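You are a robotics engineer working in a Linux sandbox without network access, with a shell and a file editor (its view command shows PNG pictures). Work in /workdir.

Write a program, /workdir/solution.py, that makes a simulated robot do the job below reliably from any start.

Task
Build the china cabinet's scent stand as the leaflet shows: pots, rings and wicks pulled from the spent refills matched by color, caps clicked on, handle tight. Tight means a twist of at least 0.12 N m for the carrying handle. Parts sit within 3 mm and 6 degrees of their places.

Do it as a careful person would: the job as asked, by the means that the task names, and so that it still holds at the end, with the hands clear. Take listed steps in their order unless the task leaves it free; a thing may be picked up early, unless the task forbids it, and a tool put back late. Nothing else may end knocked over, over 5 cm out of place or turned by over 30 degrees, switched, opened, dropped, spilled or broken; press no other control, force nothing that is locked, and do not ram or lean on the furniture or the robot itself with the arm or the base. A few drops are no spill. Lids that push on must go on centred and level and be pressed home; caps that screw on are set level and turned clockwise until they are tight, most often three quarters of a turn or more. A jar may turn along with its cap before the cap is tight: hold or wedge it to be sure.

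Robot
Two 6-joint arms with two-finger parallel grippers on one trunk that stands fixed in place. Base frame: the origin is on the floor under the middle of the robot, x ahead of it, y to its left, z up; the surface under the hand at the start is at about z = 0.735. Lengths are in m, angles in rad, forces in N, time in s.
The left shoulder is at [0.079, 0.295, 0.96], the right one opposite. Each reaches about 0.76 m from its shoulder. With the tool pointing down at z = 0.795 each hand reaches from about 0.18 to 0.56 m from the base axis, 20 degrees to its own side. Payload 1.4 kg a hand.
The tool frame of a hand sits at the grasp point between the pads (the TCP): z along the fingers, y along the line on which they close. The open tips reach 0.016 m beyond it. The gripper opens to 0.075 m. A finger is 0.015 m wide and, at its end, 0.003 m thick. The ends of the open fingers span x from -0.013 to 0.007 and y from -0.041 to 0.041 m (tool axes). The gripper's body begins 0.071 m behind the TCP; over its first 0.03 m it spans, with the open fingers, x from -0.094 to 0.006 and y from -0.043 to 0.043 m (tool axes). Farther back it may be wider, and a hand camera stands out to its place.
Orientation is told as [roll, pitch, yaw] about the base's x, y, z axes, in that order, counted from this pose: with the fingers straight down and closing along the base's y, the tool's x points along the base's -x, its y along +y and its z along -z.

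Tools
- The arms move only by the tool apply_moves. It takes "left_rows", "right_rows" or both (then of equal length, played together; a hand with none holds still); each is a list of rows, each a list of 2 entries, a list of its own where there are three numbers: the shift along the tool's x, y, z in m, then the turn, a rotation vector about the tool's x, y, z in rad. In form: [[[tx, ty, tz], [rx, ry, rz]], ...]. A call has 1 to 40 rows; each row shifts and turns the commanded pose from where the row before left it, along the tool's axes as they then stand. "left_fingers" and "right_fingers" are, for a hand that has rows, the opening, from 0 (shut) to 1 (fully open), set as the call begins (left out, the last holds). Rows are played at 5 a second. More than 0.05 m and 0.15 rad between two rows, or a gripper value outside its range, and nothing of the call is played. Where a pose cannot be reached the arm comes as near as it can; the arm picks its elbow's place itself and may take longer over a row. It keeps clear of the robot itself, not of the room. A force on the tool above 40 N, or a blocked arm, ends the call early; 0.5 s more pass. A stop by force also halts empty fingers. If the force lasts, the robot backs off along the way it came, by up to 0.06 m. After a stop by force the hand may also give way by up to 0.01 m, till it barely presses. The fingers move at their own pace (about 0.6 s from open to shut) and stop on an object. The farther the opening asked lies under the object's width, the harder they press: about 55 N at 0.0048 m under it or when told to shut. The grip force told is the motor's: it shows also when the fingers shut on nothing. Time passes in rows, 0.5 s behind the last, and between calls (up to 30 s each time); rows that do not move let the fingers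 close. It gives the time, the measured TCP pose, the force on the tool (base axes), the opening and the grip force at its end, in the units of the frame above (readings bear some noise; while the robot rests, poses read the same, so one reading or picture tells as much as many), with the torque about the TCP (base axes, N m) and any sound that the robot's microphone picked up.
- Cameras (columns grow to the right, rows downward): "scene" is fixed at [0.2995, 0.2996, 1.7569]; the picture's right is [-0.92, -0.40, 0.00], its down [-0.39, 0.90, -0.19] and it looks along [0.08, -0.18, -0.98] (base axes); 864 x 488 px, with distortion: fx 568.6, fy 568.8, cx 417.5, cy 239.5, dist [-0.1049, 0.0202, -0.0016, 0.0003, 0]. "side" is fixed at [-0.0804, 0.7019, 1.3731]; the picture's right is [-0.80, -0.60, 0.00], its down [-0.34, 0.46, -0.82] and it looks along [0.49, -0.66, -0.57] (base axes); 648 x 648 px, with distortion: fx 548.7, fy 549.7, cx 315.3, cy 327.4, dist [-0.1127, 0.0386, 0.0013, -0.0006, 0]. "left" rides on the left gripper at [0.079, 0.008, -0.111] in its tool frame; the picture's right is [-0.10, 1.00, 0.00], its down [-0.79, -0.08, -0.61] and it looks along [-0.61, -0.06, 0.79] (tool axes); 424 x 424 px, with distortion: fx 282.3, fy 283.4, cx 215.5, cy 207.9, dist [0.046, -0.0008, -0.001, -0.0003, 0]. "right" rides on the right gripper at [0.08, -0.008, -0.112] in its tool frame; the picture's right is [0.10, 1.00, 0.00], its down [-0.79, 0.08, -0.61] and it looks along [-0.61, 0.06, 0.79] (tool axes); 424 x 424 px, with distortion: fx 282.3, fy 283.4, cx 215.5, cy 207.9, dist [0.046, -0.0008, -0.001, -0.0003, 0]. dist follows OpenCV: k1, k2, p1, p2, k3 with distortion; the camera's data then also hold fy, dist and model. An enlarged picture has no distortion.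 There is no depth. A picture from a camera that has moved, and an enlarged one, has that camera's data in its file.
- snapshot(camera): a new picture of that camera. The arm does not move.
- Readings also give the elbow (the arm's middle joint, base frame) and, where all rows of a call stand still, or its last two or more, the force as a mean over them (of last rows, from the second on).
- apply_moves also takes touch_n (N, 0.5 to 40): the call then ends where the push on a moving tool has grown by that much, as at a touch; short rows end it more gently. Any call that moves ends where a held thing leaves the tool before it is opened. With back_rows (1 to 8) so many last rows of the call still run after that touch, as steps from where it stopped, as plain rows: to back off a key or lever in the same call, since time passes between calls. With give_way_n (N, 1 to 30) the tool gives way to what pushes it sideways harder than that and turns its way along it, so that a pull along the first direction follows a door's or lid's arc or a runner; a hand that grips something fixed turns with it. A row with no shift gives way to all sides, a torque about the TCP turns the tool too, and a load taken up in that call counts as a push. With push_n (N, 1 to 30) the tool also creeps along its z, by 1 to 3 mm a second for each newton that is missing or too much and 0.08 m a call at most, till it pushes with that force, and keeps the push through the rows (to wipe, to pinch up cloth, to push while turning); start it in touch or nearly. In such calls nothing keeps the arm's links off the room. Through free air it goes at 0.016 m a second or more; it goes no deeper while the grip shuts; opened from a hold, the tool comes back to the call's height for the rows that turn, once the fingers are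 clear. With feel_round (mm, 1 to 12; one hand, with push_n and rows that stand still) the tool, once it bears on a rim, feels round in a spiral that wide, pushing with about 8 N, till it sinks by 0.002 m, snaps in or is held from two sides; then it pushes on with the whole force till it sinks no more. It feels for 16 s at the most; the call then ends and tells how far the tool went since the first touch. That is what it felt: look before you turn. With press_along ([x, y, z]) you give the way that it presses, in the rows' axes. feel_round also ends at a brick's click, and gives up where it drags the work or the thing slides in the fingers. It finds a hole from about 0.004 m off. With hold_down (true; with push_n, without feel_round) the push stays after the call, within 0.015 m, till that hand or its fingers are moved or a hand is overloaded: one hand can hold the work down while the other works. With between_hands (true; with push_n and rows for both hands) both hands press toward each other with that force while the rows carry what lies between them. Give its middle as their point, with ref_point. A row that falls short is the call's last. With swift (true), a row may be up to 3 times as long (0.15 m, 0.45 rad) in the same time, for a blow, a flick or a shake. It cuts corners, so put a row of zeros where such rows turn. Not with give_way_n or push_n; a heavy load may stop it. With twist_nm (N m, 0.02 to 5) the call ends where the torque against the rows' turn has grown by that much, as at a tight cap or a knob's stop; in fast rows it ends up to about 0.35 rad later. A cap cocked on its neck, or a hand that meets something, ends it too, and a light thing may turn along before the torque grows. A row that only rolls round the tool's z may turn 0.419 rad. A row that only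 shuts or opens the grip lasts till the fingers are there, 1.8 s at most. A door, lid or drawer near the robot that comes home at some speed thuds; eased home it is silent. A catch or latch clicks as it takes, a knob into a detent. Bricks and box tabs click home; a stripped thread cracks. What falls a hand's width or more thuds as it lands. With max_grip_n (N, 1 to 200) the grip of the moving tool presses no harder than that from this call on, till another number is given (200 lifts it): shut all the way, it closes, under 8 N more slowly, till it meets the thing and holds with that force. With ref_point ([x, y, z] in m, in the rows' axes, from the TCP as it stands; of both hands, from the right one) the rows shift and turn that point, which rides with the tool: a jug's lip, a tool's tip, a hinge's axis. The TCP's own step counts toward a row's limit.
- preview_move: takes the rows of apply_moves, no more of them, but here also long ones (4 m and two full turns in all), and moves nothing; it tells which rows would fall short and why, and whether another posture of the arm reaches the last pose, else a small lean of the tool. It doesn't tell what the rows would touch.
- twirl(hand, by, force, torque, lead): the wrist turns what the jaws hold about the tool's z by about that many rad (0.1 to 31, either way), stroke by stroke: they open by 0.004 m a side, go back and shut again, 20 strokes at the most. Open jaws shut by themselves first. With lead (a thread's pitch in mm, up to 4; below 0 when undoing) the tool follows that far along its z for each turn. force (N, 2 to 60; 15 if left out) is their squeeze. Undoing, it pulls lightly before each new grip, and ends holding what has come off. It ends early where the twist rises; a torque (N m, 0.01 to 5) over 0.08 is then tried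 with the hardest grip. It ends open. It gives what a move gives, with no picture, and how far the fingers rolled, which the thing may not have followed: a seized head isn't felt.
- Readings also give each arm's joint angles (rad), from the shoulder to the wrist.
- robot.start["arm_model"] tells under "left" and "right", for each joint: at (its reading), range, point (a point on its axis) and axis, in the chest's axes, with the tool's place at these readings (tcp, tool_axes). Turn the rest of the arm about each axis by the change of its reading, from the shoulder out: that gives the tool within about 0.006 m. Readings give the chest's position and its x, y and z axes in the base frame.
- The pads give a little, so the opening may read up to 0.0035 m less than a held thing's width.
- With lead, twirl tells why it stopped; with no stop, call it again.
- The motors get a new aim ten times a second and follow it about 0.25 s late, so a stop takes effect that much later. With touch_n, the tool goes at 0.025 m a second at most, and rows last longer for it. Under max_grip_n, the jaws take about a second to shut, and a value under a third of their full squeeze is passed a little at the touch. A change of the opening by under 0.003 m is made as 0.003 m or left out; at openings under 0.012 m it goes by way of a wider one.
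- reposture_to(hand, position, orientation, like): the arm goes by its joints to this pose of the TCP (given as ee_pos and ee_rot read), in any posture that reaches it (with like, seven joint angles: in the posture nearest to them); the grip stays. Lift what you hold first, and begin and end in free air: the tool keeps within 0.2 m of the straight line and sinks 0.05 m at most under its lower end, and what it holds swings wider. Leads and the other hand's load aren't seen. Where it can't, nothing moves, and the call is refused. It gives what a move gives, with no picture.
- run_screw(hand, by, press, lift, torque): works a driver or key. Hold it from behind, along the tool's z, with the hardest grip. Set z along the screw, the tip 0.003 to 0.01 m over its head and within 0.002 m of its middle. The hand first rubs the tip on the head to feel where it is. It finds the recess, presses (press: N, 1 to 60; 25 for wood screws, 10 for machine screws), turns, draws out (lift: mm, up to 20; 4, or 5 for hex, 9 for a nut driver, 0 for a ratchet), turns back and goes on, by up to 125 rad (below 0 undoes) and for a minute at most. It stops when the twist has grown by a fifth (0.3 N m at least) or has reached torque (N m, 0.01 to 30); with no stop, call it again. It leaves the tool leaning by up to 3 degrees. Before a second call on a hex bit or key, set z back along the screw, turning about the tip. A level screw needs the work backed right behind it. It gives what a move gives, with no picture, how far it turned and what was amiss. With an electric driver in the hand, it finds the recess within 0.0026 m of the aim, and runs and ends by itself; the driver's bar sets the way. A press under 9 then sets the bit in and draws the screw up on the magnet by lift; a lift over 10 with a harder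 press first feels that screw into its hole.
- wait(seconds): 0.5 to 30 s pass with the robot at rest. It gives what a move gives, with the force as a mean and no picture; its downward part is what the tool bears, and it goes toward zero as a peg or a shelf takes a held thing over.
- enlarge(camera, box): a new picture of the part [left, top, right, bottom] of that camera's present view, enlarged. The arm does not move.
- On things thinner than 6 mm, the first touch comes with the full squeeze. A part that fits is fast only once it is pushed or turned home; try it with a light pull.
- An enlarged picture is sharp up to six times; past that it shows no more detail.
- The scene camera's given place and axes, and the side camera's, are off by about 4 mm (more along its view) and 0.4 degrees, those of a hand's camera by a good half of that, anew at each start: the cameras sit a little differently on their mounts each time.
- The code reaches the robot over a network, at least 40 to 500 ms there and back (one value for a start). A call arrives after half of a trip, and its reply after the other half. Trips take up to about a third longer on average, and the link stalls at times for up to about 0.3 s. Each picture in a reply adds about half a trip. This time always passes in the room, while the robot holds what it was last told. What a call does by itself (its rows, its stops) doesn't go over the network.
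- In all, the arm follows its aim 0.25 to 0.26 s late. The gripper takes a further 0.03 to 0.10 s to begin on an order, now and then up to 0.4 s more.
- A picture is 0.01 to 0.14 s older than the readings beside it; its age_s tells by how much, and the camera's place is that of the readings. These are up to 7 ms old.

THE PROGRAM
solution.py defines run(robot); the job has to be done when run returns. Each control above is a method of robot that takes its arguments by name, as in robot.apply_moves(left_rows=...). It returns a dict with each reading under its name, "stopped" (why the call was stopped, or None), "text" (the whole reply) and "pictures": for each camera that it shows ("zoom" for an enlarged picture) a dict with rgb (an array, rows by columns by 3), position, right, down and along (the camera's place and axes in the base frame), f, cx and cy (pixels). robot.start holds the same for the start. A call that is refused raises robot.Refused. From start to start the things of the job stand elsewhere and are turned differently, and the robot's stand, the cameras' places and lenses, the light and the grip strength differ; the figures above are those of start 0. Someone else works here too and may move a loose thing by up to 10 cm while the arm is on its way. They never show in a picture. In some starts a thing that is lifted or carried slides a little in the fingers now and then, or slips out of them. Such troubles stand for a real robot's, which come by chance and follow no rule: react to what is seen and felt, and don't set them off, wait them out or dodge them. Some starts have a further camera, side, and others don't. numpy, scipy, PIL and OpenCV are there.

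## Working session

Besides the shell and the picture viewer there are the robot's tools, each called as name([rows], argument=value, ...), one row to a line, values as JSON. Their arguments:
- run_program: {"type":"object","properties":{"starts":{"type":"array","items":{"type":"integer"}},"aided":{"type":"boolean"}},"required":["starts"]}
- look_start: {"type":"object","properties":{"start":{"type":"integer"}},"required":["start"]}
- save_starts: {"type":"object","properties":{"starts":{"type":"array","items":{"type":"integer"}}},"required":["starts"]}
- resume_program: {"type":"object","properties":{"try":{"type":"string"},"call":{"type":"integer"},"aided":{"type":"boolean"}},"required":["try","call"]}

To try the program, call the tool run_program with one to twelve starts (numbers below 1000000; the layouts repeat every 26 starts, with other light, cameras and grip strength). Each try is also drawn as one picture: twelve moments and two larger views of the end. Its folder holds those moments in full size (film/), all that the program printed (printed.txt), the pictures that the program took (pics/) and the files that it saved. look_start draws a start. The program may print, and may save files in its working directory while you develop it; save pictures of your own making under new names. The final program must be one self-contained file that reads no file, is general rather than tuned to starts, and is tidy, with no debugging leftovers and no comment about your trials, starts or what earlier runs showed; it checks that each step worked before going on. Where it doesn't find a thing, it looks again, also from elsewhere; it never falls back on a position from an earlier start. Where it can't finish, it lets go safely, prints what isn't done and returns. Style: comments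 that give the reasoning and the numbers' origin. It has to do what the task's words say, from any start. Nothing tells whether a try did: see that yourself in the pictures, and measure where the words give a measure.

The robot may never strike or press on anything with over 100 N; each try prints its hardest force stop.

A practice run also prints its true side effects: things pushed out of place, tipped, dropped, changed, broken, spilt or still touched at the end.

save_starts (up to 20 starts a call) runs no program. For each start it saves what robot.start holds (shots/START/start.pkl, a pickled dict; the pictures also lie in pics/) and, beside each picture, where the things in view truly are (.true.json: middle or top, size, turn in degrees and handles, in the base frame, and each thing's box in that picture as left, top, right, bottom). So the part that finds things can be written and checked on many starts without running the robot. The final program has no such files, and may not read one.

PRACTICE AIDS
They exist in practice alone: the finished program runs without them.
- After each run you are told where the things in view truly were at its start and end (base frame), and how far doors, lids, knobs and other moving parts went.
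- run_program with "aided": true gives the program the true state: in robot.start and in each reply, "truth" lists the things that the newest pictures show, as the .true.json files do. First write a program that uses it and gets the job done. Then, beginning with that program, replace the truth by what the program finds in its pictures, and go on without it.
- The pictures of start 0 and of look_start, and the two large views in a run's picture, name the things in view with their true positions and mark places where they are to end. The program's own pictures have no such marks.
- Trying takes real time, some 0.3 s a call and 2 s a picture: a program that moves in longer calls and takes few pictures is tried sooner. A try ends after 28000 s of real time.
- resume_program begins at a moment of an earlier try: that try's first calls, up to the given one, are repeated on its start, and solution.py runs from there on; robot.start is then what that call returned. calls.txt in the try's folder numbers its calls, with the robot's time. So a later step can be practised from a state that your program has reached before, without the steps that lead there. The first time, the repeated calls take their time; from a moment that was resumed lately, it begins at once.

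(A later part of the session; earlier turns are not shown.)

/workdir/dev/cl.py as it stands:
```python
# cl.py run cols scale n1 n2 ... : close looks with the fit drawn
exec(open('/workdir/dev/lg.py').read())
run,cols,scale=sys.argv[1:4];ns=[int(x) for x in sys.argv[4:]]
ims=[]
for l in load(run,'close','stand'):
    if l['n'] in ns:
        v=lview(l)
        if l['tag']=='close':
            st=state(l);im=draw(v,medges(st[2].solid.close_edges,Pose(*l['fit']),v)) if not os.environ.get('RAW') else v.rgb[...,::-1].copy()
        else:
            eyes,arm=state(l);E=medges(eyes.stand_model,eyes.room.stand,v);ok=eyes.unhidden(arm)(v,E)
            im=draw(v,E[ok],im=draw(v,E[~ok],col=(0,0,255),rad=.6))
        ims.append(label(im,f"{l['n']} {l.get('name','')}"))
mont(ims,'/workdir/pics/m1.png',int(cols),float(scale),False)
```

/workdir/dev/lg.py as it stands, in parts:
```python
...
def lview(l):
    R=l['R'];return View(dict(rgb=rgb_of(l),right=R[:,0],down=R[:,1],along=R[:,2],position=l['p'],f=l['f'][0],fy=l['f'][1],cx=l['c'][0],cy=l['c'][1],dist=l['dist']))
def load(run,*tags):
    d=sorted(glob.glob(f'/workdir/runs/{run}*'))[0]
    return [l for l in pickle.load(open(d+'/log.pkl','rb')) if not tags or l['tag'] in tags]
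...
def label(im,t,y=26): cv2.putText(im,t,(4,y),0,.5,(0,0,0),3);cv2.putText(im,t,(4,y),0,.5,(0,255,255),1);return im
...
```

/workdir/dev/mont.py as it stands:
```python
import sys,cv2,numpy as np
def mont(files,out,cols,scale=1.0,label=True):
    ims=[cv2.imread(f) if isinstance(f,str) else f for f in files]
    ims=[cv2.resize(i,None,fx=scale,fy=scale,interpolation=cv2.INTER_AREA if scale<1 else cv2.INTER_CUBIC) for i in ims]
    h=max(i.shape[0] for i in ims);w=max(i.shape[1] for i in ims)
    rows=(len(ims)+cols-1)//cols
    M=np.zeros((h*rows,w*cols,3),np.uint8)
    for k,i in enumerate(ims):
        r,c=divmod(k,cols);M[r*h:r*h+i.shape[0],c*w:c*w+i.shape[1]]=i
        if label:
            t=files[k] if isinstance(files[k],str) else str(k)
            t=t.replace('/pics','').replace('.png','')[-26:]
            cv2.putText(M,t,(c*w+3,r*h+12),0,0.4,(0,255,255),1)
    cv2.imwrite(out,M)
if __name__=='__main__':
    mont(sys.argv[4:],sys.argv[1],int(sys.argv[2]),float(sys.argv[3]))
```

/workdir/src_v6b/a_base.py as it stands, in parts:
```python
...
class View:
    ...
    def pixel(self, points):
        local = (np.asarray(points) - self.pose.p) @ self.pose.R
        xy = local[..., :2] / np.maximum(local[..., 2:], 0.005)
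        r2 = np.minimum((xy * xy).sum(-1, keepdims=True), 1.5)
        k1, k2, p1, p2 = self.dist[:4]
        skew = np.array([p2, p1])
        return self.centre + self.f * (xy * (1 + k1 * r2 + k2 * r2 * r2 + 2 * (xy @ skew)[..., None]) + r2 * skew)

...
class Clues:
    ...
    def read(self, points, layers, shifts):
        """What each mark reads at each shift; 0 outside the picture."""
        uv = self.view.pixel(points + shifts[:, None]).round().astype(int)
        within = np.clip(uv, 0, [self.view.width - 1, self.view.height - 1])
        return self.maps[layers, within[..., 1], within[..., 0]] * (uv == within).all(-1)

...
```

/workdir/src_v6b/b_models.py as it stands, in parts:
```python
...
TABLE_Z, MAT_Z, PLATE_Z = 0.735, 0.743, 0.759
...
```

run_program(starts=[203,205,217,221,223,228,233,210], aided=true)

```text
start 203: the program ran to its end; ended at 1343 s after 796 calls; force stops 0; side effects: none; picture: runs/038_start203/film.png
truly, at the start (base frame, m): yellow scent pot middle [0.294, -0.018, 0.773], turned 68.0 degrees; yellow wick middle [0.365, 0.332, 0.788], turned -99.0 degrees; purple scent pot middle [0.3, 0.265, 0.773], turned -134.0 degrees; purple wick middle [0.365, -0.138, 0.788], turned -93.0 degrees; red scent pot middle [0.47, -0.068, 0.773], turned -61.0 degrees; red wick middle [0.44, 0.427, 0.788], turned -87.0 degrees; green scent pot middle [0.408, 0.237, 0.773], turned -141.0 degrees; green wick middle [0.44, -0.233, 0.788], turned -81.0 degrees; pierced cap middle [0.495, 0.262, 0.759], turned -8.0 degrees; pierced cap middle [0.571, -0.003, 0.759], turned -12.0 degrees; pierced cap middle [0.578, 0.332, 0.759], turned 163.0 degrees; pierced cap middle [0.531, -0.172, 0.759], turned 135.0 degrees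; carrying handle middle [0.565, 0.097, 0.808], turned 0.0 degrees; lilac refill bottle middle [0.365, -0.138, 0.773], turned -93.0 degrees; pine refill bottle middle [0.44, -0.233, 0.773], turned -81.0 degrees; lemon refill bottle middle [0.365, 0.332, 0.773], turned -99.0 degrees
truly, at the end (base frame, m): yellow scent pot middle [0.474, 0.139, 0.789], turned 105.0 degrees; yellow wick middle [0.474, 0.14, 0.807], turned -122.0 degrees; purple scent pot middle [0.474, 0.054, 0.789], turned -110.0 degrees; purple wick middle [0.473, 0.054, 0.807], turned -60.0 degrees; red scent pot middle [0.388, 0.14, 0.789], turned -37.0 degrees; red wick middle [0.388, 0.14, 0.807], turned -135.0 degrees; green scent pot middle [0.388, 0.054, 0.789], turned -165.0 degrees; green wick middle [0.388, 0.054, 0.807], turned -57.0 degrees; pierced cap middle [0.474, 0.139, 0.832], turned 162.0 degrees; pierced cap middle [0.388, 0.054, 0.832], turned -72.0 degrees; pierced cap middle [0.474, 0.054, 0.832], turned 60.0 degrees; pierced cap middle [0.388, 0.14, 0.832], turned 162.0 degrees; carrying handle middle [0.431, 0.097, 0.827], turned 36.0 degrees; lemon refill bottle middle [0.368, 0.332, 0.773], turned -102.0 degrees; cherry refill bottle middle [0.44, 0.427, 0.773], turned -87.0 degrees; pine refill bottle middle [0.442, -0.231, 0.773], turned -84.0 degrees
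[ 498 t  800 r 1410 c 141] Setback: the cap is not where it was.
[ 796 t 1342 r 2370 c 219] The scent stand is built.

start 205: the program ran to its end; ended at 1270 s after 701 calls; force stops 0; side effects: none; picture: runs/038_start205/film.png
truly, at the start (base frame, m): yellow scent pot middle [0.307, 0.037, 0.773], turned 21.0 degrees; yellow wick middle [0.365, 0.332, 0.788], turned -99.0 degrees; purple scent pot middle [0.349, 0.253, 0.773], turned -99.0 degrees; purple wick middle [0.365, -0.138, 0.788], turned -93.0 degrees; red scent pot middle [0.435, -0.048, 0.773], turned -90.0 degrees; red wick middle [0.44, 0.427, 0.788], turned -87.0 degrees; green scent pot middle [0.436, 0.222, 0.773], turned -159.0 degrees; green wick middle [0.44, -0.233, 0.788], turned -81.0 degrees; pierced cap middle [0.606, 0.288, 0.759], turned 53.0 degrees; pierced cap middle [0.554, 0.023, 0.759], turned -111.0 degrees; pierced cap middle [0.604, 0.337, 0.759], turned 171.0 degrees; pierced cap middle [0.46, -0.109, 0.759], turned -100.0 degrees; carrying handle middle [0.565, 0.097, 0.808], turned 0.0 degrees; lilac refill bottle middle [0.365, -0.138, 0.773], turned -93.0 degrees; pine refill bottle middle [0.44, -0.233, 0.773], turned -81.0 degrees; lemon refill bottle middle [0.365, 0.332, 0.773], turned -99.0 degrees
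truly, at the end (base frame, m): yellow scent pot middle [0.474, 0.139, 0.789], turned 44.0 degrees; yellow wick middle [0.475, 0.14, 0.807], turned -135.0 degrees; purple scent pot middle [0.473, 0.054, 0.789], turned -112.0 degrees; purple wick middle [0.472, 0.055, 0.807], turned -63.0 degrees; red scent pot middle [0.388, 0.14, 0.789], turned -78.0 degrees; red wick middle [0.389, 0.139, 0.807], turned -138.0 degrees; green scent pot middle [0.388, 0.054, 0.789], turned 177.0 degrees; green wick middle [0.387, 0.054, 0.807], turned -46.0 degrees; pierced cap middle [0.388, 0.14, 0.832], turned 96.0 degrees; pierced cap middle [0.388, 0.054, 0.832], turned -174.0 degrees; pierced cap middle [0.473, 0.054, 0.832], turned 66.0 degrees; pierced cap middle [0.474, 0.139, 0.832], turned 149.0 degrees; carrying handle middle [0.431, 0.097, 0.827], turned 36.0 degrees; lemon refill bottle middle [0.363, 0.332, 0.773], turned -99.0 degrees; cherry refill bottle middle [0.442, 0.429, 0.773], turned -87.0 degrees; pine refill bottle middle [0.44, -0.231, 0.773], turned -82.0 degrees
[ 701 t 1268 r 2323 c 177] The scent stand is built.

start 217: the program ran to its end; ended at 1358 s after 811 calls; force stops 0; side effects: none; picture: runs/038_start217/film.png
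truly, at the start (base frame, m): yellow scent pot middle [0.419, -0.113, 0.773], turned -37.0 degrees; yellow wick middle [0.415, 0.282, 0.788], turned -99.0 degrees; purple scent pot middle [0.427, 0.177, 0.773], turned -93.0 degrees; purple wick middle [0.415, -0.188, 0.788], turned -93.0 degrees; red scent pot middle [0.485, -0.098, 0.773], turned -90.0 degrees; red wick middle [0.49, 0.377, 0.788], turned -87.0 degrees; green scent pot middle [0.509, 0.204, 0.773], turned -136.0 degrees; green wick middle [0.49, -0.283, 0.788], turned -81.0 degrees; pierced cap middle [0.718, 0.242, 0.751], turned 35.0 degrees; pierced cap middle [0.727, -0.058, 0.751], turned -149.0 degrees; pierced cap middle [0.634, 0.291, 0.759], turned 170.0 degrees; pierced cap middle [0.642, -0.149, 0.759], turned -154.0 degrees; carrying handle middle [0.615, 0.047, 0.808], turned 0.0 degrees; lilac refill bottle middle [0.415, -0.188, 0.773], turned -93.0 degrees; lemon refill bottle middle [0.415, 0.282, 0.773], turned -99.0 degrees; marble scent stand middle [0.48, 0.047, 0.758], turned -90.0 degrees
truly, at the end (base frame, m): yellow scent pot middle [0.524, 0.09, 0.789], turned 11.0 degrees; yellow wick middle [0.523, 0.091, 0.807], turned -146.0 degrees; purple scent pot middle [0.524, 0.004, 0.789], turned -105.0 degrees; purple wick middle [0.523, 0.004, 0.807], turned -86.0 degrees; red scent pot middle [0.438, 0.09, 0.789], turned -66.0 degrees; red wick middle [0.439, 0.09, 0.807], turned -134.0 degrees; green scent pot middle [0.437, 0.005, 0.789], turned -160.0 degrees; green wick middle [0.437, 0.005, 0.807], turned -35.0 degrees; pierced cap middle [0.438, 0.09, 0.832], turned -18.0 degrees; pierced cap middle [0.437, 0.005, 0.832], turned -24.0 degrees; pierced cap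 middle [0.524, 0.09, 0.832], turned 54.0 degrees; pierced cap middle [0.524, 0.004, 0.832], turned -48.0 degrees; carrying handle middle [0.48, 0.047, 0.827], turned 24.0 degrees; lemon refill bottle middle [0.417, 0.283, 0.773], turned -101.0 degrees; cherry refill bottle middle [0.494, 0.377, 0.773], turned -89.0 degrees; lilac refill bottle middle [0.415, -0.189, 0.773], turned -96.0 degrees
[ 811 t 1355 r 2302 c 183] The scent stand is built.

start 221: the program ran to its end; ended at 1793 s after 1117 calls; force stops 0; side effects: none; picture: runs/038_start221/film.png
truly, at the start (base frame, m): yellow scent pot middle [0.424, -0.086, 0.773], turned -57.0 degrees; yellow wick middle [0.465, 0.282, 0.788], turned -99.0 degrees; purple scent pot middle [0.494, 0.173, 0.773], turned 171.0 degrees; purple wick middle [0.465, -0.188, 0.788], turned -93.0 degrees; red scent pot middle [0.533, -0.108, 0.773], turned -36.0 degrees; red wick middle [0.54, 0.377, 0.788], turned -87.0 degrees; green scent pot middle [0.561, 0.198, 0.773], turned -177.0 degrees; green wick middle [0.54, -0.283, 0.788], turned -81.0 degrees; pierced cap middle [0.645, 0.177, 0.764], turned 0.0 degrees; pierced cap middle [0.608, -0.085, 0.759], turned -8.0 degrees; pierced cap middle [0.598, 0.268, 0.759], turned -177.0 degrees; pierced cap middle [0.62, -0.226, 0.759], turned 164.0 degrees; carrying handle middle [0.665, 0.047, 0.808], turned 0.0 degrees; lemon refill bottle middle [0.465, 0.282, 0.773], turned -99.0 degrees; cherry refill bottle middle [0.54, 0.377, 0.773], turned -87.0 degrees; pine refill bottle middle [0.54, -0.283, 0.773], turned -81.0 degrees
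truly, at the end (base frame, m): yellow scent pot middle [0.573, 0.09, 0.789], turned -34.0 degrees; yellow wick middle [0.573, 0.091, 0.807], turned -123.0 degrees; purple scent pot middle [0.574, 0.003, 0.789], turned 146.0 degrees; purple wick middle [0.575, 0.004, 0.807], turned -53.0 degrees; red scent pot middle [0.488, 0.09, 0.789], turned -24.0 degrees; red wick middle [0.488, 0.091, 0.807], turned -123.0 degrees; green scent pot middle [0.488, 0.004, 0.789], turned 159.0 degrees; green wick middle [0.489, 0.005, 0.807], turned -34.0 degrees; pierced cap middle [0.573, 0.09, 0.832], turned -12.0 degrees; pierced cap middle [0.488, 0.004, 0.832], turned -132.0 degrees; pierced cap middle [0.574, 0.003, 0.832], turned 174.0 degrees; pierced cap middle [0.488, 0.09, 0.832], turned -91.0 degrees; carrying handle middle [0.53, 0.047, 0.827], turned 7.0 degrees; lemon refill bottle middle [0.469, 0.282, 0.773], turned -101.0 degrees; cherry refill bottle middle [0.542, 0.376, 0.773], turned -90.0 degrees
[ 440 t  681 r 1199 c  76] Setback: the cap is not where it was.
[ 455 t  704 r 1228 c  81] Setback: the cap is not where it was.
[ 470 t  726 r 1262 c  86] Setback: the cap is not where it was.
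[ 485 t  750 r 1293 c  92] Setback: the cap is not where it was.
[ 500 t  773 r 1324 c  97] Setback: the cap is not where it was.
[ 514 t  795 r 1354 c 102] Setback: the cap is not where it was.
[ 589 t  896 r 1553 c 120] Setback: the cap is not where it was.
[ 604 t  918 r 1586 c 124] Setback: the cap is not where it was.
[ 619 t  940 r 1617 c 129] Setback: the cap is not where it was.
[ 634 t  962 r 1647 c 134] Setback: the cap is not where it was.
[ 649 t  985 r 1681 c 139] Setback: the cap is not where it was.
[ 664 t 1008 r 1714 c 144] Setback: the cap is not where it was.
[ 679 t 1030 r 1746 c 149] Setback: the cap is not where it was.
[ 694 t 1053 r 1775 c 154] Setback: the cap is not where it was.
[ 709 t 1075 r 1805 c 158] Setback: the cap is not where it was.
[ 744 t 1132 r 1885 c 170] Setback: the cap is not where it was.
[ 759 t 1154 r 1915 c 175] Setback: the cap is not where it was.
[ 835 t 1284 r 2136 c 206] Setback: the cap is not where it was.
[1117 t 1791 r 3011 c 264] The scent stand is built.

start 223: the program ran to its end; ended at 1511 s after 887 calls; force stops 0; side effects: none; picture: runs/038_start223/film.png
truly, at the start (base frame, m): yellow scent pot middle [0.365, 0.003, 0.773], turned 174.0 degrees; yellow wick middle [0.415, 0.282, 0.788], turned -99.0 degrees; purple scent pot middle [0.364, 0.189, 0.773], turned -45.0 degrees; purple wick middle [0.415, -0.188, 0.788], turned -93.0 degrees; red scent pot middle [0.477, -0.086, 0.773], turned 52.0 degrees; red wick middle [0.49, 0.377, 0.788], turned -87.0 degrees; green scent pot middle [0.517, 0.178, 0.773], turned 46.0 degrees; green wick middle [0.49, -0.283, 0.788], turned -81.0 degrees; pierced cap middle [0.626, 0.199, 0.759], turned 63.0 degrees; pierced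 cap middle [0.637, -0.081, 0.759], turned 19.0 degrees; pierced cap middle [0.641, 0.258, 0.759], turned 97.0 degrees; pierced cap middle [0.559, -0.236, 0.759], turned -142.0 degrees; carrying handle middle [0.615, 0.047, 0.808], turned 0.0 degrees; lilac refill bottle middle [0.415, -0.188, 0.773], turned -93.0 degrees; lemon refill bottle middle [0.415, 0.282, 0.773], turned -99.0 degrees; cherry refill bottle middle [0.49, 0.377, 0.773], turned -87.0 degrees
truly, at the end (base frame, m): yellow scent pot middle [0.522, 0.088, 0.789], turned -175.0 degrees; yellow wick middle [0.522, 0.088, 0.807], turned -122.0 degrees; purple scent pot middle [0.521, 0.002, 0.789], turned -58.0 degrees; purple wick middle [0.52, 0.002, 0.807], turned -77.0 degrees; red scent pot middle [0.437, 0.09, 0.789], turned 75.0 degrees; red wick middle [0.438, 0.09, 0.807], turned -129.0 degrees; green scent pot middle [0.435, 0.004, 0.789], turned 21.0 degrees; green wick middle [0.435, 0.003, 0.807], turned -31.0 degrees; pierced cap middle [0.521, 0.002, 0.832], turned 112.0 degrees; pierced cap middle [0.435, 0.004, 0.832], turned 58.0 degrees; pierced cap middle [0.437, 0.09, 0.832], turned 41.0 degrees; pierced cap middle [0.522, 0.088, 0.832], turned -79.0 degrees; carrying handle middle [0.478, 0.046, 0.827], turned 24.0 degrees; lemon refill bottle middle [0.415, 0.281, 0.773], turned -101.0 degrees; cherry refill bottle middle [0.49, 0.377, 0.773], turned -90.0 degrees; lilac refill bottle middle [0.417, -0.187, 0.773], turned -96.0 degrees
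[ 440 t  674 r 1186 c  89] Setback: the cap is not where it was.
[ 473 t  738 r 1290 c 113] Setback: the cap is not where it was.
[ 887 t 1510 r 2669 c 245] The scent stand is built.

start 228: the program ran to its end; ended at 1690 s after 893 calls; force stops 2, the hardest at 47 N; side effects: none; picture: runs/038_start228/film.png
truly, at the start (base frame, m): yellow scent pot middle [0.348, -0.092, 0.773], turned -108.0 degrees; yellow wick middle [0.415, 0.282, 0.788], turned -99.0 degrees; purple scent pot middle [0.4, 0.192, 0.773], turned -90.0 degrees; purple wick middle [0.415, -0.188, 0.788], turned -93.0 degrees; red scent pot middle [0.468, -0.113, 0.773], turned -87.0 degrees; red wick middle [0.49, 0.377, 0.788], turned -87.0 degrees; green scent pot middle [0.478, 0.239, 0.773], turned 2.0 degrees; green wick middle [0.49, -0.283, 0.788], turned -81.0 degrees; pierced cap middle [0.589, 0.202, 0.759], turned -32.0 degrees; pierced cap middle [0.638, -0.043, 0.759], turned -139.0 degrees; pierced cap middle [0.608, 0.28, 0.759], turned 153.0 degrees; pierced cap middle [0.641, -0.175, 0.759], turned -152.0 degrees; carrying handle middle [0.615, 0.047, 0.808], turned 0.0 degrees; lilac refill bottle middle [0.415, -0.188, 0.773], turned -93.0 degrees; lemon refill bottle middle [0.415, 0.282, 0.773], turned -99.0 degrees; pine refill bottle middle [0.49, -0.283, 0.773], turned -81.0 degrees
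truly, at the end (base frame, m): yellow scent pot middle [0.523, 0.09, 0.789], turned -84.0 degrees; yellow wick middle [0.524, 0.089, 0.807], turned -117.0 degrees; purple scent pot middle [0.524, 0.004, 0.789], turned -113.0 degrees; purple wick middle [0.524, 0.004, 0.807], turned -61.0 degrees; red scent pot middle [0.43, 0.047, 0.781], turned 73.0 degrees; red wick middle [0.415, 0.036, 0.777], turned 134.0 degrees; green scent pot middle [0.438, 0.003, 0.789], turned -37.0 degrees; green wick middle [0.439, 0.004, 0.807], turned -35.0 degrees; pierced cap middle [0.523, 0.09, 0.832], turned 137.0 degrees; pierced cap middle [0.438, 0.003, 0.832], turned -50.0 degrees; pierced cap middle [0.524, 0.004, 0.832], turned 31.0 degrees; pierced cap middle [0.397, 0.022, 0.774], turned 129.0 degrees; carrying handle middle [0.49, 0.121, 0.765], turned -35.0 degrees; lemon refill bottle middle [0.417, 0.283, 0.773], turned -101.0 degrees; cherry refill bottle middle [0.495, 0.378, 0.773], turned -91.0 degrees; lilac refill bottle middle [0.418, -0.188, 0.773], turned -96.0 degrees
[ 738 t 1360 r 2354 c 203] Setback: the handle is not where it was.
[ 794 t 1495 r 2572 c 234] Setback: the left arm stopped: stopped in row 6 (left hand): the force on the tool passed its limit at 47 N (the readings are from after the stop); the commanded pose is now the measured one.
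[ 817 t 1540 r 2665 c 250] Setback: the handle is out of reach.
[ 829 t 1574 r 2708 c 259] Setback: the left arm stopped: stopped in row 6 (left hand): the force on the tool passed its limit at 45 N (the readings are from after the stop); the commanded pose is now the measured one.
[ 839 t 1584 r 2741 c 266] Setback: the handle is out of reach.
[ 845 t 1596 r 2761 c 273] Setback: the handle is out of reach.
[ 851 t 1607 r 2781 c 280] Setback: the handle is out of reach.
[ 857 t 1618 r 2802 c 287] Setback: the handle is out of reach.
[ 863 t 1630 r 2822 c 295] Setback: the handle is out of reach.
[ 869 t 1641 r 2842 c 302] Setback: the handle is out of reach.
[ 875 t 1652 r 2862 c 310] Setback: the handle is out of reach.
[ 881 t 1664 r 2879 c 317] Setback: the handle is out of reach.
[ 887 t 1675 r 2896 c 324] Setback: the handle is out of reach.
[ 893 t 1686 r 2913 c 329] Not done: handle

start 233: the program ran to its end; ended at 1413 s after 871 calls; force stops 0; side effects: none; picture: runs/038_start233/film.png
truly, at the start (base frame, m): yellow scent pot middle [0.424, -0.076, 0.773], turned -98.0 degrees; yellow wick middle [0.415, 0.282, 0.788], turned -99.0 degrees; purple scent pot middle [0.353, 0.193, 0.773], turned 176.0 degrees; purple wick middle [0.415, -0.188, 0.788], turned -93.0 degrees; red scent pot middle [0.527, -0.1, 0.773], turned -168.0 degrees; red wick middle [0.49, 0.377, 0.788], turned -87.0 degrees; green scent pot middle [0.485, 0.192, 0.773], turned -90.0 degrees; green wick middle [0.49, -0.283, 0.788], turned -81.0 degrees; pierced cap middle [0.549, 0.181, 0.759], turned 132.0 degrees; pierced cap middle [0.603, -0.043, 0.759], turned 166.0 degrees; pierced cap middle [0.633, 0.275, 0.759], turned -48.0 degrees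; pierced cap middle [0.565, -0.225, 0.759], turned -15.0 degrees; carrying handle middle [0.615, 0.047, 0.808], turned 0.0 degrees; lilac refill bottle middle [0.415, -0.188, 0.773], turned -93.0 degrees; lemon refill bottle middle [0.415, 0.282, 0.773], turned -99.0 degrees; pine refill bottle middle [0.49, -0.283, 0.773], turned -81.0 degrees
truly, at the end (base frame, m): yellow scent pot middle [0.524, 0.089, 0.789], turned -86.0 degrees; yellow wick middle [0.523, 0.09, 0.807], turned -130.0 degrees; purple scent pot middle [0.523, 0.003, 0.789], turned 164.0 degrees; purple wick middle [0.523, 0.002, 0.807], turned -80.0 degrees; red scent pot middle [0.437, 0.09, 0.789], turned -144.0 degrees; red wick middle [0.438, 0.09, 0.807], turned -126.0 degrees; green scent pot middle [0.437, 0.003, 0.789], turned -114.0 degrees; green wick middle [0.436, 0.004, 0.807], turned -41.0 degrees; pierced cap middle [0.524, 0.089, 0.832], turned 83.0 degrees; pierced cap middle [0.437, 0.003, 0.832], turned 71.0 degrees; pierced cap middle [0.437, 0.09, 0.832], turned 143.0 degrees; pierced cap middle [0.523, 0.003, 0.832], turned -174.0 degrees; carrying handle middle [0.48, 0.047, 0.827], turned -8.0 degrees; lemon refill bottle middle [0.415, 0.282, 0.773], turned -107.0 degrees; cherry refill bottle middle [0.491, 0.378, 0.773], turned -89.0 degrees; lilac refill bottle middle [0.42, -0.187, 0.773], turned -91.0 degrees
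[  73 t  127 r  165 c  21] Setback: the right arm stopped: stopped in row 6 (right hand): the held thing left the tool; the commanded pose is now the measured one.
[ 788 t 1234 r 2088 c 206] Setback: the left arm stopped: stopped in row 4 (left hand): the held thing left the tool; the commanded pose is now the measured one.
[ 871 t 1412 r 2445 c 215] The scent stand is built.

start 210: the program ran to its end; ended at 1714 s after 909 calls; force stops 0; side effects: none; picture: runs/038_start210/film.png
truly, at the start (base frame, m): yellow scent pot middle [0.372, -0.186, 0.773], turned -166.0 degrees; yellow wick middle [0.365, 0.182, 0.788], turned -99.0 degrees; purple scent pot middle [0.358, 0.083, 0.773], turned 73.0 degrees; purple wick middle [0.365, -0.288, 0.788], turned -93.0 degrees; red scent pot middle [0.435, -0.198, 0.773], turned -90.0 degrees; red wick middle [0.44, 0.277, 0.788], turned -87.0 degrees; green scent pot middle [0.438, 0.073, 0.773], turned -18.0 degrees; green wick middle [0.44, -0.383, 0.788], turned -81.0 degrees; pierced cap middle [0.47, 0.136, 0.759], turned -96.0 degrees; pierced cap middle [0.635, -0.127, 0.751], turned 95.0 degrees; pierced cap middle [0.576, 0.176, 0.759], turned -105.0 degrees; pierced cap middle [0.596, -0.265, 0.759], turned 174.0 degrees; carrying handle middle [0.565, -0.053, 0.808], turned 0.0 degrees; lilac refill bottle middle [0.365, -0.288, 0.773], turned -93.0 degrees; lemon refill bottle middle [0.365, 0.182, 0.773], turned -99.0 degrees; pine refill bottle middle [0.44, -0.383, 0.773], turned -81.0 degrees
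truly, at the end (base frame, m): yellow scent pot middle [0.474, -0.011, 0.789], turned -156.0 degrees; yellow wick middle [0.474, -0.01, 0.807], turned -109.0 degrees; purple scent pot middle [0.471, -0.096, 0.789], turned 46.0 degrees; purple wick middle [0.47, -0.096, 0.807], turned -78.0 degrees; red scent pot middle [0.388, -0.007, 0.789], turned 19.0 degrees; red wick middle [0.388, -0.007, 0.807], turned -130.0 degrees; green scent pot middle [0.385, -0.093, 0.789], turned -33.0 degrees; green wick middle [0.384, -0.093, 0.807], turned -37.0 degrees; pierced cap middle [0.474, -0.011, 0.832], turned 177.0 degrees; pierced cap middle [0.385, -0.093, 0.832], turned -39.0 degrees; pierced cap middle [0.471, -0.096, 0.832], turned 70.0 degrees; pierced cap middle [0.388, -0.007, 0.832], turned 178.0 degrees; carrying handle middle [0.429, -0.052, 0.827], turned 32.0 degrees; lilac refill bottle middle [0.366, -0.289, 0.773], turned -95.0 degrees; pine refill bottle middle [0.44, -0.383, 0.773], turned -82.0 degrees; cherry refill bottle middle [0.445, 0.277, 0.773], turned -87.0 degrees
[ 108 t  187 r  251 c  29] Setback: the right arm stopped: stopped in row 12 (right hand): the held thing left the tool; the commanded pose is now the measured one.
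[ 127 t  227 r  314 c  49] Setback: the red pot is not where it was.
[ 146 t  271 r  382 c  69] Setback: the red pot is not where it was.
[ 165 t  314 r  447 c  88] Setback: the red pot is not where it was.
[ 840 t 1525 r 2611 c 287] Setback: the right arm stopped: stopped in row 4 (right hand): the held thing left the tool; the commanded pose is now the measured one.
[ 909 t 1711 r 2974 c 296] The scent stand is built.
```

```bash
cd /workdir; awk -F'[][ ]+' '$2>=690' runs/038_start228/notes.txt | cut -c1-210 | head -70
```

```text
[ 690 t 1282 r 2214 c 192]   stand right moved [-0.7  0.4 -0.2]
[ 696 t 1290 r 2225 c 192] above right cap lean 20 miss [-0.9  0.2 13.5]
[ 700 t 1294 r 2235 c 192] lowered cap height 4.6 miss [ 0.1 -0. ]
[ 701 t 1296 r 2242 c 192] press 8.0 lag [-15. -13. -28.] F [2.9 1.8 9.5] False
[ 702 t 1298 r 2247 c 192] press 12.0 lag [-24. -20. -41.] F [-0.9 -0.9 11.2] False
[ 703 t 1299 r 2252 c 192] press 16.0 lag [-32. -27. -52.] F [-0.8 -1.3 15.8] True
[ 712 t 1309 r 2279 c 194] check stand share 0.63/661 [-0.1  0.4] 0.1
[ 712 t 1309 r 2280 c 194] survey loose 5 built 12 missing []
[ 712 t 1309 r 2280 c 195] plan handle left cost 1.5 at [0.6115 0.0518 0.808 ] rest [0.4673 0.1988 0.857 ]
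[ 715 t 1320 r 2288 c 195]   close left handle  score 0.88 share 0.70/136 moved [-0.4 -0.8 -0. ] [ 0.1  0.3 -0. ] est-true [-3.9  4.  -0. ] tilt 0.3/0 yaw -15/0.0
[ 721 t 1329 r 2296 c 195] clasp left handle lean 42 w 0.0278
[ 724 t 1334 r 2307 c 195]   close left handle held score 0.79 share 0.59/128 moved [-0.2 -0.2  0.4] [ 1.3  0.8 -0. ] est-true [-5.7  7.4 -0.7] tilt 2.6/1 yaw -40/12.0
[ 728 t 1341 r 2320 c 195] down left handle [0.4683 0.1987 0.743 ]
[ 734 t 1345 r 2334 c 197] check stand share 0.65/663 [-0.1  0.4] 0.1
[ 734 t 1345 r 2337 c 200] survey loose 5 built 12 missing []
[ 734 t 1345 r 2339 c 202] plan handle left cost 1.7 at [0.4598 0.1409 0.7573] rest [ 0.3764 -0.0678  0.7639]
[ 737 t 1360 r 2352 c 202]   close left handle  score 0.52 share 0.36/132 moved [ 0.9 -6.5 -0.1] [ 0.4 -0.8 -7.6] est-true [-29.3  13.4  -7.8] tilt 89.1/80 yaw 22/-35.0
[ 738 t 1360 r 2354 c 203]   close left handle  score 0.54 share 0.38/138 moved [12.9  2.3  2.3] [-4.   7.3 25.7] est-true [-17.3  22.2  -5.4] tilt 98.0/80 yaw 56/-35.0
Setback: the handle is not where it was.
[ 748 t 1372 r 2373 c 204] check stand share 0.57/649 [-0.4  0.6] 0.3
[ 748 t 1372 r 2377 c 208] survey loose 5 built 12 missing []
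[ 751 t 1388 r 2390 c 210]   close right handle  score 0.60 share 0.35/165 moved [-0.6  4.5  0.8] [ 0.2 -0.1 -8.5] est-true [-98.8 -42.7  -6.9] tilt 90.2/80 yaw -113/-35.0
[ 752 t 1388 r 2392 c 211]   close right handle  score 0.69 share 0.38/168 moved [-0.2 -1.6 -0.7] [ -6.9   1.8 -11.4] est-true [-98.5 -48.7  -8.4] tilt 82.9/80 yaw -117/-35.0
[ 752 t 1388 r 2392 c 211] rake right handle [0.3918 0.0738 0.7573] [0.3915 0.0723 0.7566] [ 0.4441  0.5005 -0.7431]
[ 762 t 1406 r 2421 c 212] check stand share 0.56/643 [-0.4  0.4] 0.5
[ 762 t 1406 r 2425 c 216] survey loose 5 built 12 missing []
[ 764 t 1423 r 2438 c 218]   close right handle  score 0.75 share 0.45/151 moved [6.8 2.9 1.7] [ 0.1  0.  15. ] est-true [-86.5 -57.9  -6. ] tilt 90.1/80 yaw -90/-35.0
[ 765 t 1423 r 2440 c 218]   close right handle  score 0.74 share 0.43/158 moved [4.3 4.9 3. ] [-7.3  1.9  1.2] est-true [-89.  -56.   -4.7] tilt 82.5/80 yaw -104/-35.0
[ 765 t 1423 r 2440 c 218] rake right handle [0.3967 0.0601 0.7573] [0.4035 0.0631 0.759 ] [ 0.6494  0.6948 -0.309 ]
[ 775 t 1440 r 2484 c 220] check stand share 0.56/640 [-0.5  0.4] 0.2
[ 775 t 1440 r 2488 c 224] survey loose 5 built 12 missing []
[ 777 t 1457 r 2501 c 226]   close right handle  score 0.71 share 0.44/150 moved [8.4 4.4 2.2] [1.7 0.1 3.2] est-true [-86.7 -49.9  -5.5] tilt 91.7/80 yaw -87/-35.0
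[ 778 t 1457 r 2503 c 227]   close right handle  score 0.71 share 0.44/153 moved [ 6.5 -0.8  3.1] [ -6.8   0.  -12.9] est-true [-88.6 -55.1  -4.6] tilt 83.2/80 yaw -103/-35.0
[ 778 t 1457 r 2503 c 227] rake right handle [0.3949 0.0667 0.7573] [0.4033 0.0711 0.7595] [ 0.6412  0.7024 -0.309 ]
[ 788 t 1474 r 2544 c 228] check stand share 0.56/634 [-0.3  0.4] 0.3
[ 788 t 1474 r 2547 c 232] survey loose 5 built 12 missing []
[ 791 t 1489 r 2559 c 233]   close left handle  score 0.64 share 0.26/155 moved [17.3 -9.8  4.8] [ 0.2  0.2 -8.4] est-true [-116.5  -81.4   -2.9] tilt 90.3/80 yaw -53/-35.0
[ 792 t 1489 r 2561 c 234]   close left handle  score 0.75 share 0.40/168 moved [16.2 -0.8  6.9] [ 13.4  13.4 -12.1] est-true [-117.6  -72.4   -0.8] tilt 108.8/80 yaw -58/-35.0
[ 792 t 1489 r 2561 c 234] rake left handle [0.3562 0.0494 0.7573] [0.3724 0.0486 0.7642] [ 0.5109 -0.4321 -0.7431]
[ 794 t 1495 r 2572 c 234] STOP left [-0.689   0.412   2.246  -0.241   0.0398  0.012 ] 7 [-0.6761  0.5767  2.2511 -0.4465  0.0303  0.0165] ['stops so far: 1, the hardest at 47 N', 'stopped in row 6 (left hand):
Setback: the left arm stopped: stopped in row 6 (left hand): the force on the tool passed its limit at 47 N (the readings are from after the stop); the commanded pose is now the measured one.
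[ 804 t 1506 r 2598 c 235] check stand share 0.55/630 [0.1 0.4] 0.4
[ 804 t 1506 r 2602 c 240] survey loose 5 built 12 missing []
[ 806 t 1522 r 2615 c 241]   close right handle  score 0.71 share 0.43/150 moved [ 6.5 -2.6  1.2] [-0.1 -0.   0.7] est-true [-85.8 -58.8  -6.5] tilt 89.9/80 yaw -89/-35.0
[ 807 t 1522 r 2617 c 242]   close right handle  score 0.72 share 0.40/159 moved [4.7 0.2 2.3] [ -7.6   0.  -12.6] est-true [-87.6 -56.   -5.4] tilt 82.4/80 yaw -103/-35.0
[ 807 t 1522 r 2617 c 242] rake right handle [0.3977 0.0647 0.7573] [0.4042 0.0622 0.7585] [ 0.6461  0.6979 -0.309 ]
[ 817 t 1540 r 2659 c 244] check stand share 0.58/630 [0.  0.3] 0.4
[ 817 t 1540 r 2664 c 249] survey loose 5 built 12 missing []
Setback: the handle is out of reach.
[ 823 t 1552 r 2679 c 251] check stand share 0.58/638 [0.  0.3] 0.4
[ 823 t 1552 r 2684 c 256] survey loose 5 built 12 missing []
[ 826 t 1568 r 2696 c 258]   close left handle  score 0.63 share 0.43/169 moved [23.3 -4.1  5. ] [  1.    0.1 -24.7] est-true [-102.4  -65.9   -2.7] tilt 90.9/80 yaw -85/-35.0
[ 827 t 1568 r 2698 c 259]   close left handle  score 0.72 share 0.64/190 moved [15.1 -0.9  6.7] [15.4  8.9  0.3] est-true [-110.5  -62.8   -1. ] tilt 107.8/80 yaw -60/-35.0
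[ 827 t 1568 r 2698 c 259] rake left handle [0.3644 0.0591 0.7573] [0.3795 0.0582 0.764 ] [ 0.5248 -0.4152 -0.7431]
[ 829 t 1574 r 2708 c 259] STOP left [-0.654   0.394   2.246  -0.22    0.0258  0.019 ] 7 [-0.6452  0.5352  2.2374 -0.3563  0.0424  0.0214] ['stops so far: 2, the hardest at 47 N', 'stopped in row 6 (left hand):
Setback: the left arm stopped: stopped in row 6 (left hand): the force on the tool passed its limit at 45 N (the readings are from after the stop); the commanded pose is now the measured one.
[ 839 t 1584 r 2734 c 260] check stand share 0.56/633 [0.1 0.2] 0.4
[ 839 t 1584 r 2740 c 265] survey loose 5 built 12 missing []
Setback: the handle is out of reach.
[ 845 t 1596 r 2756 c 268] check stand share 0.56/608 [0.1 0.2] 0.5
[ 845 t 1596 r 2760 c 272] survey loose 5 built 12 missing []
Setback: the handle is out of reach.
[ 851 t 1607 r 2775 c 275] check stand share 0.57/623 [0.2 0.2] 0.4
[ 851 t 1607 r 2780 c 279] survey loose 5 built 12 missing []
Setback: the handle is out of reach.
[ 857 t 1618 r 2796 c 282] check stand share 0.57/609 [0.1 0.2] 0.4
[ 857 t 1618 r 2801 c 286] survey loose 5 built 12 missing []
Setback: the handle is out of reach.
[ 863 t 1630 r 2816 c 289] check stand share 0.57/603 [0.1 0.2] 0.4
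[ 863 t 1630 r 2821 c 293] survey loose 5 built 12 missing []
```

View /workdir/runs/038_start228/film.png

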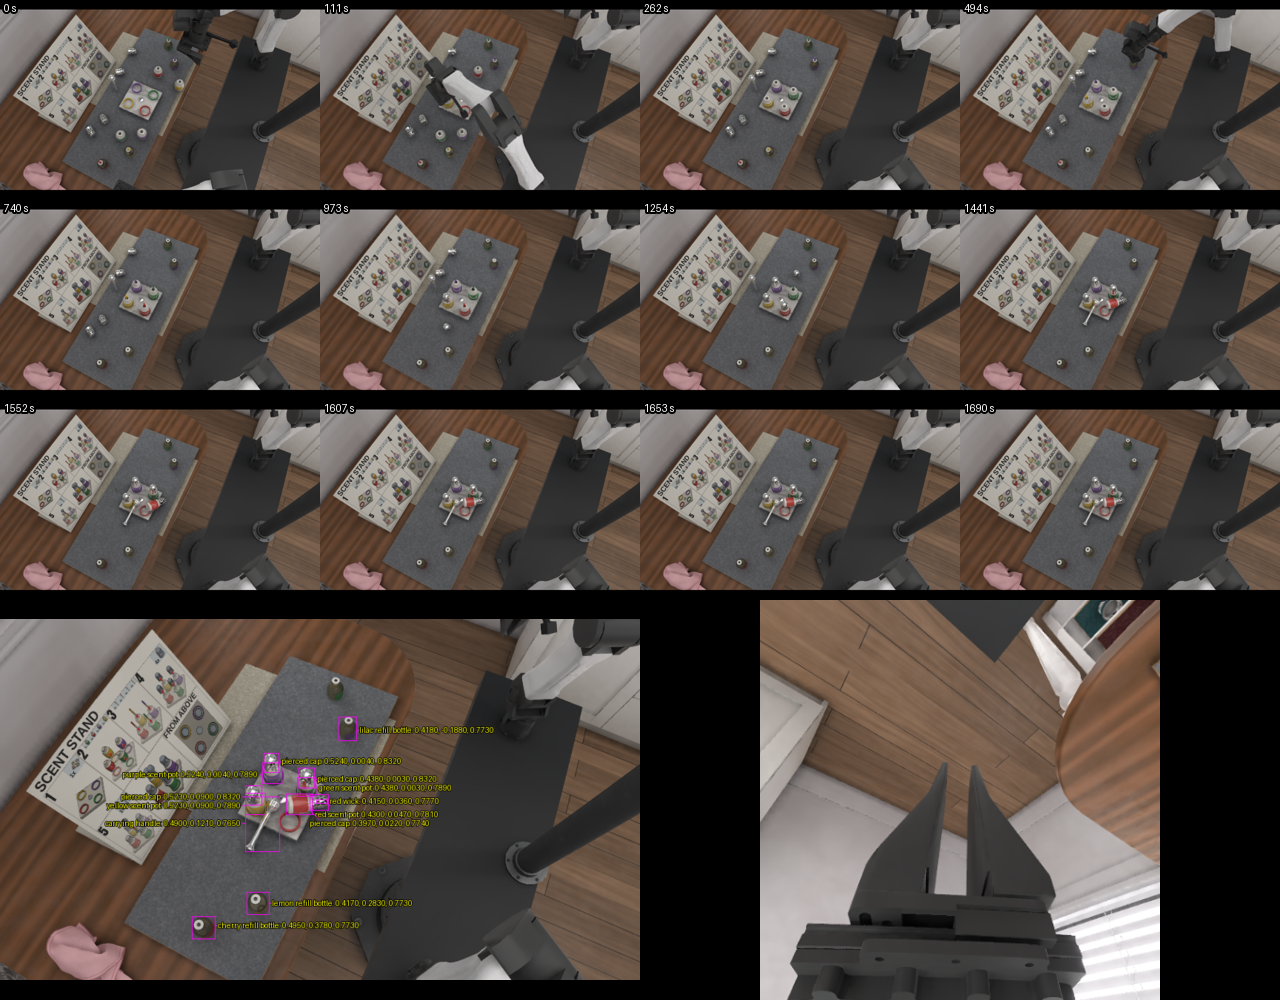

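```bash
cd /workdir; cat > dev/tops.py <<'E'
# tops.py run x y half n... : crops of the logged overviews round a point
exec(open('/workdir/dev/lg.py').read())
run=sys.argv[1];x,y,h=map(float,sys.argv[2:5]);ns=[int(a) for a in sys.argv[5:]];ims=[]
for l in load(run,'top'):
    if l['n'] in ns:
        v=lview(l);u=v.pixel([x,y,MAT_Z]).astype(int);k=int(h*1000)
        ims.append(label(cv2.resize(v.rgb[max(u[1]-k,0):u[1]+k,max(u[0]-k,0):u[0]+k,::-1],(480,480),interpolation=cv2.INTER_CUBIC),str(l['n'])))
mont(ims,'/workdir/pics/m2.png',3,1,False)
E
python3 dev/tops.py 038_start228 0.48 0.10 0.17 712 734 748; python3 dev/cl.py 038_start228 3 0.9 715 724 737; grep -n -E '^ *(72[0-9]|73[0-1])\b' runs/038_start228/calls.txt | cut -c1-200
(for g in "13 15" "20 25"; do OMP_NUM_THREADS=1 python3 tmp/mock_old.py caps $g 2>&1 | sed -E 's/^([0-9]+).*N /\1 /' & done; wait)
```

```text
720:720 1327.3 s apply_moves
721:721 1328.6 s apply_moves
722:722 1330.3 s apply_moves
723:723 1333.8 s apply_moves
724:724 1334.2 s enlarge
725:725 1336.3 s apply_moves
726:726 1338.0 s apply_moves
727:727 1339.3 s apply_moves
728:728 1341.0 s apply_moves
729:729 1344.9 s apply_moves
730:730 1345.3 s snapshot
731:731 1345.9 s enlarge
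13 l:han52 v l:han27 s108
15 l:han42 v l:han20 s156
20 l:han42 v l:han20 s156
25 l:han42 v l:han20 s144
```

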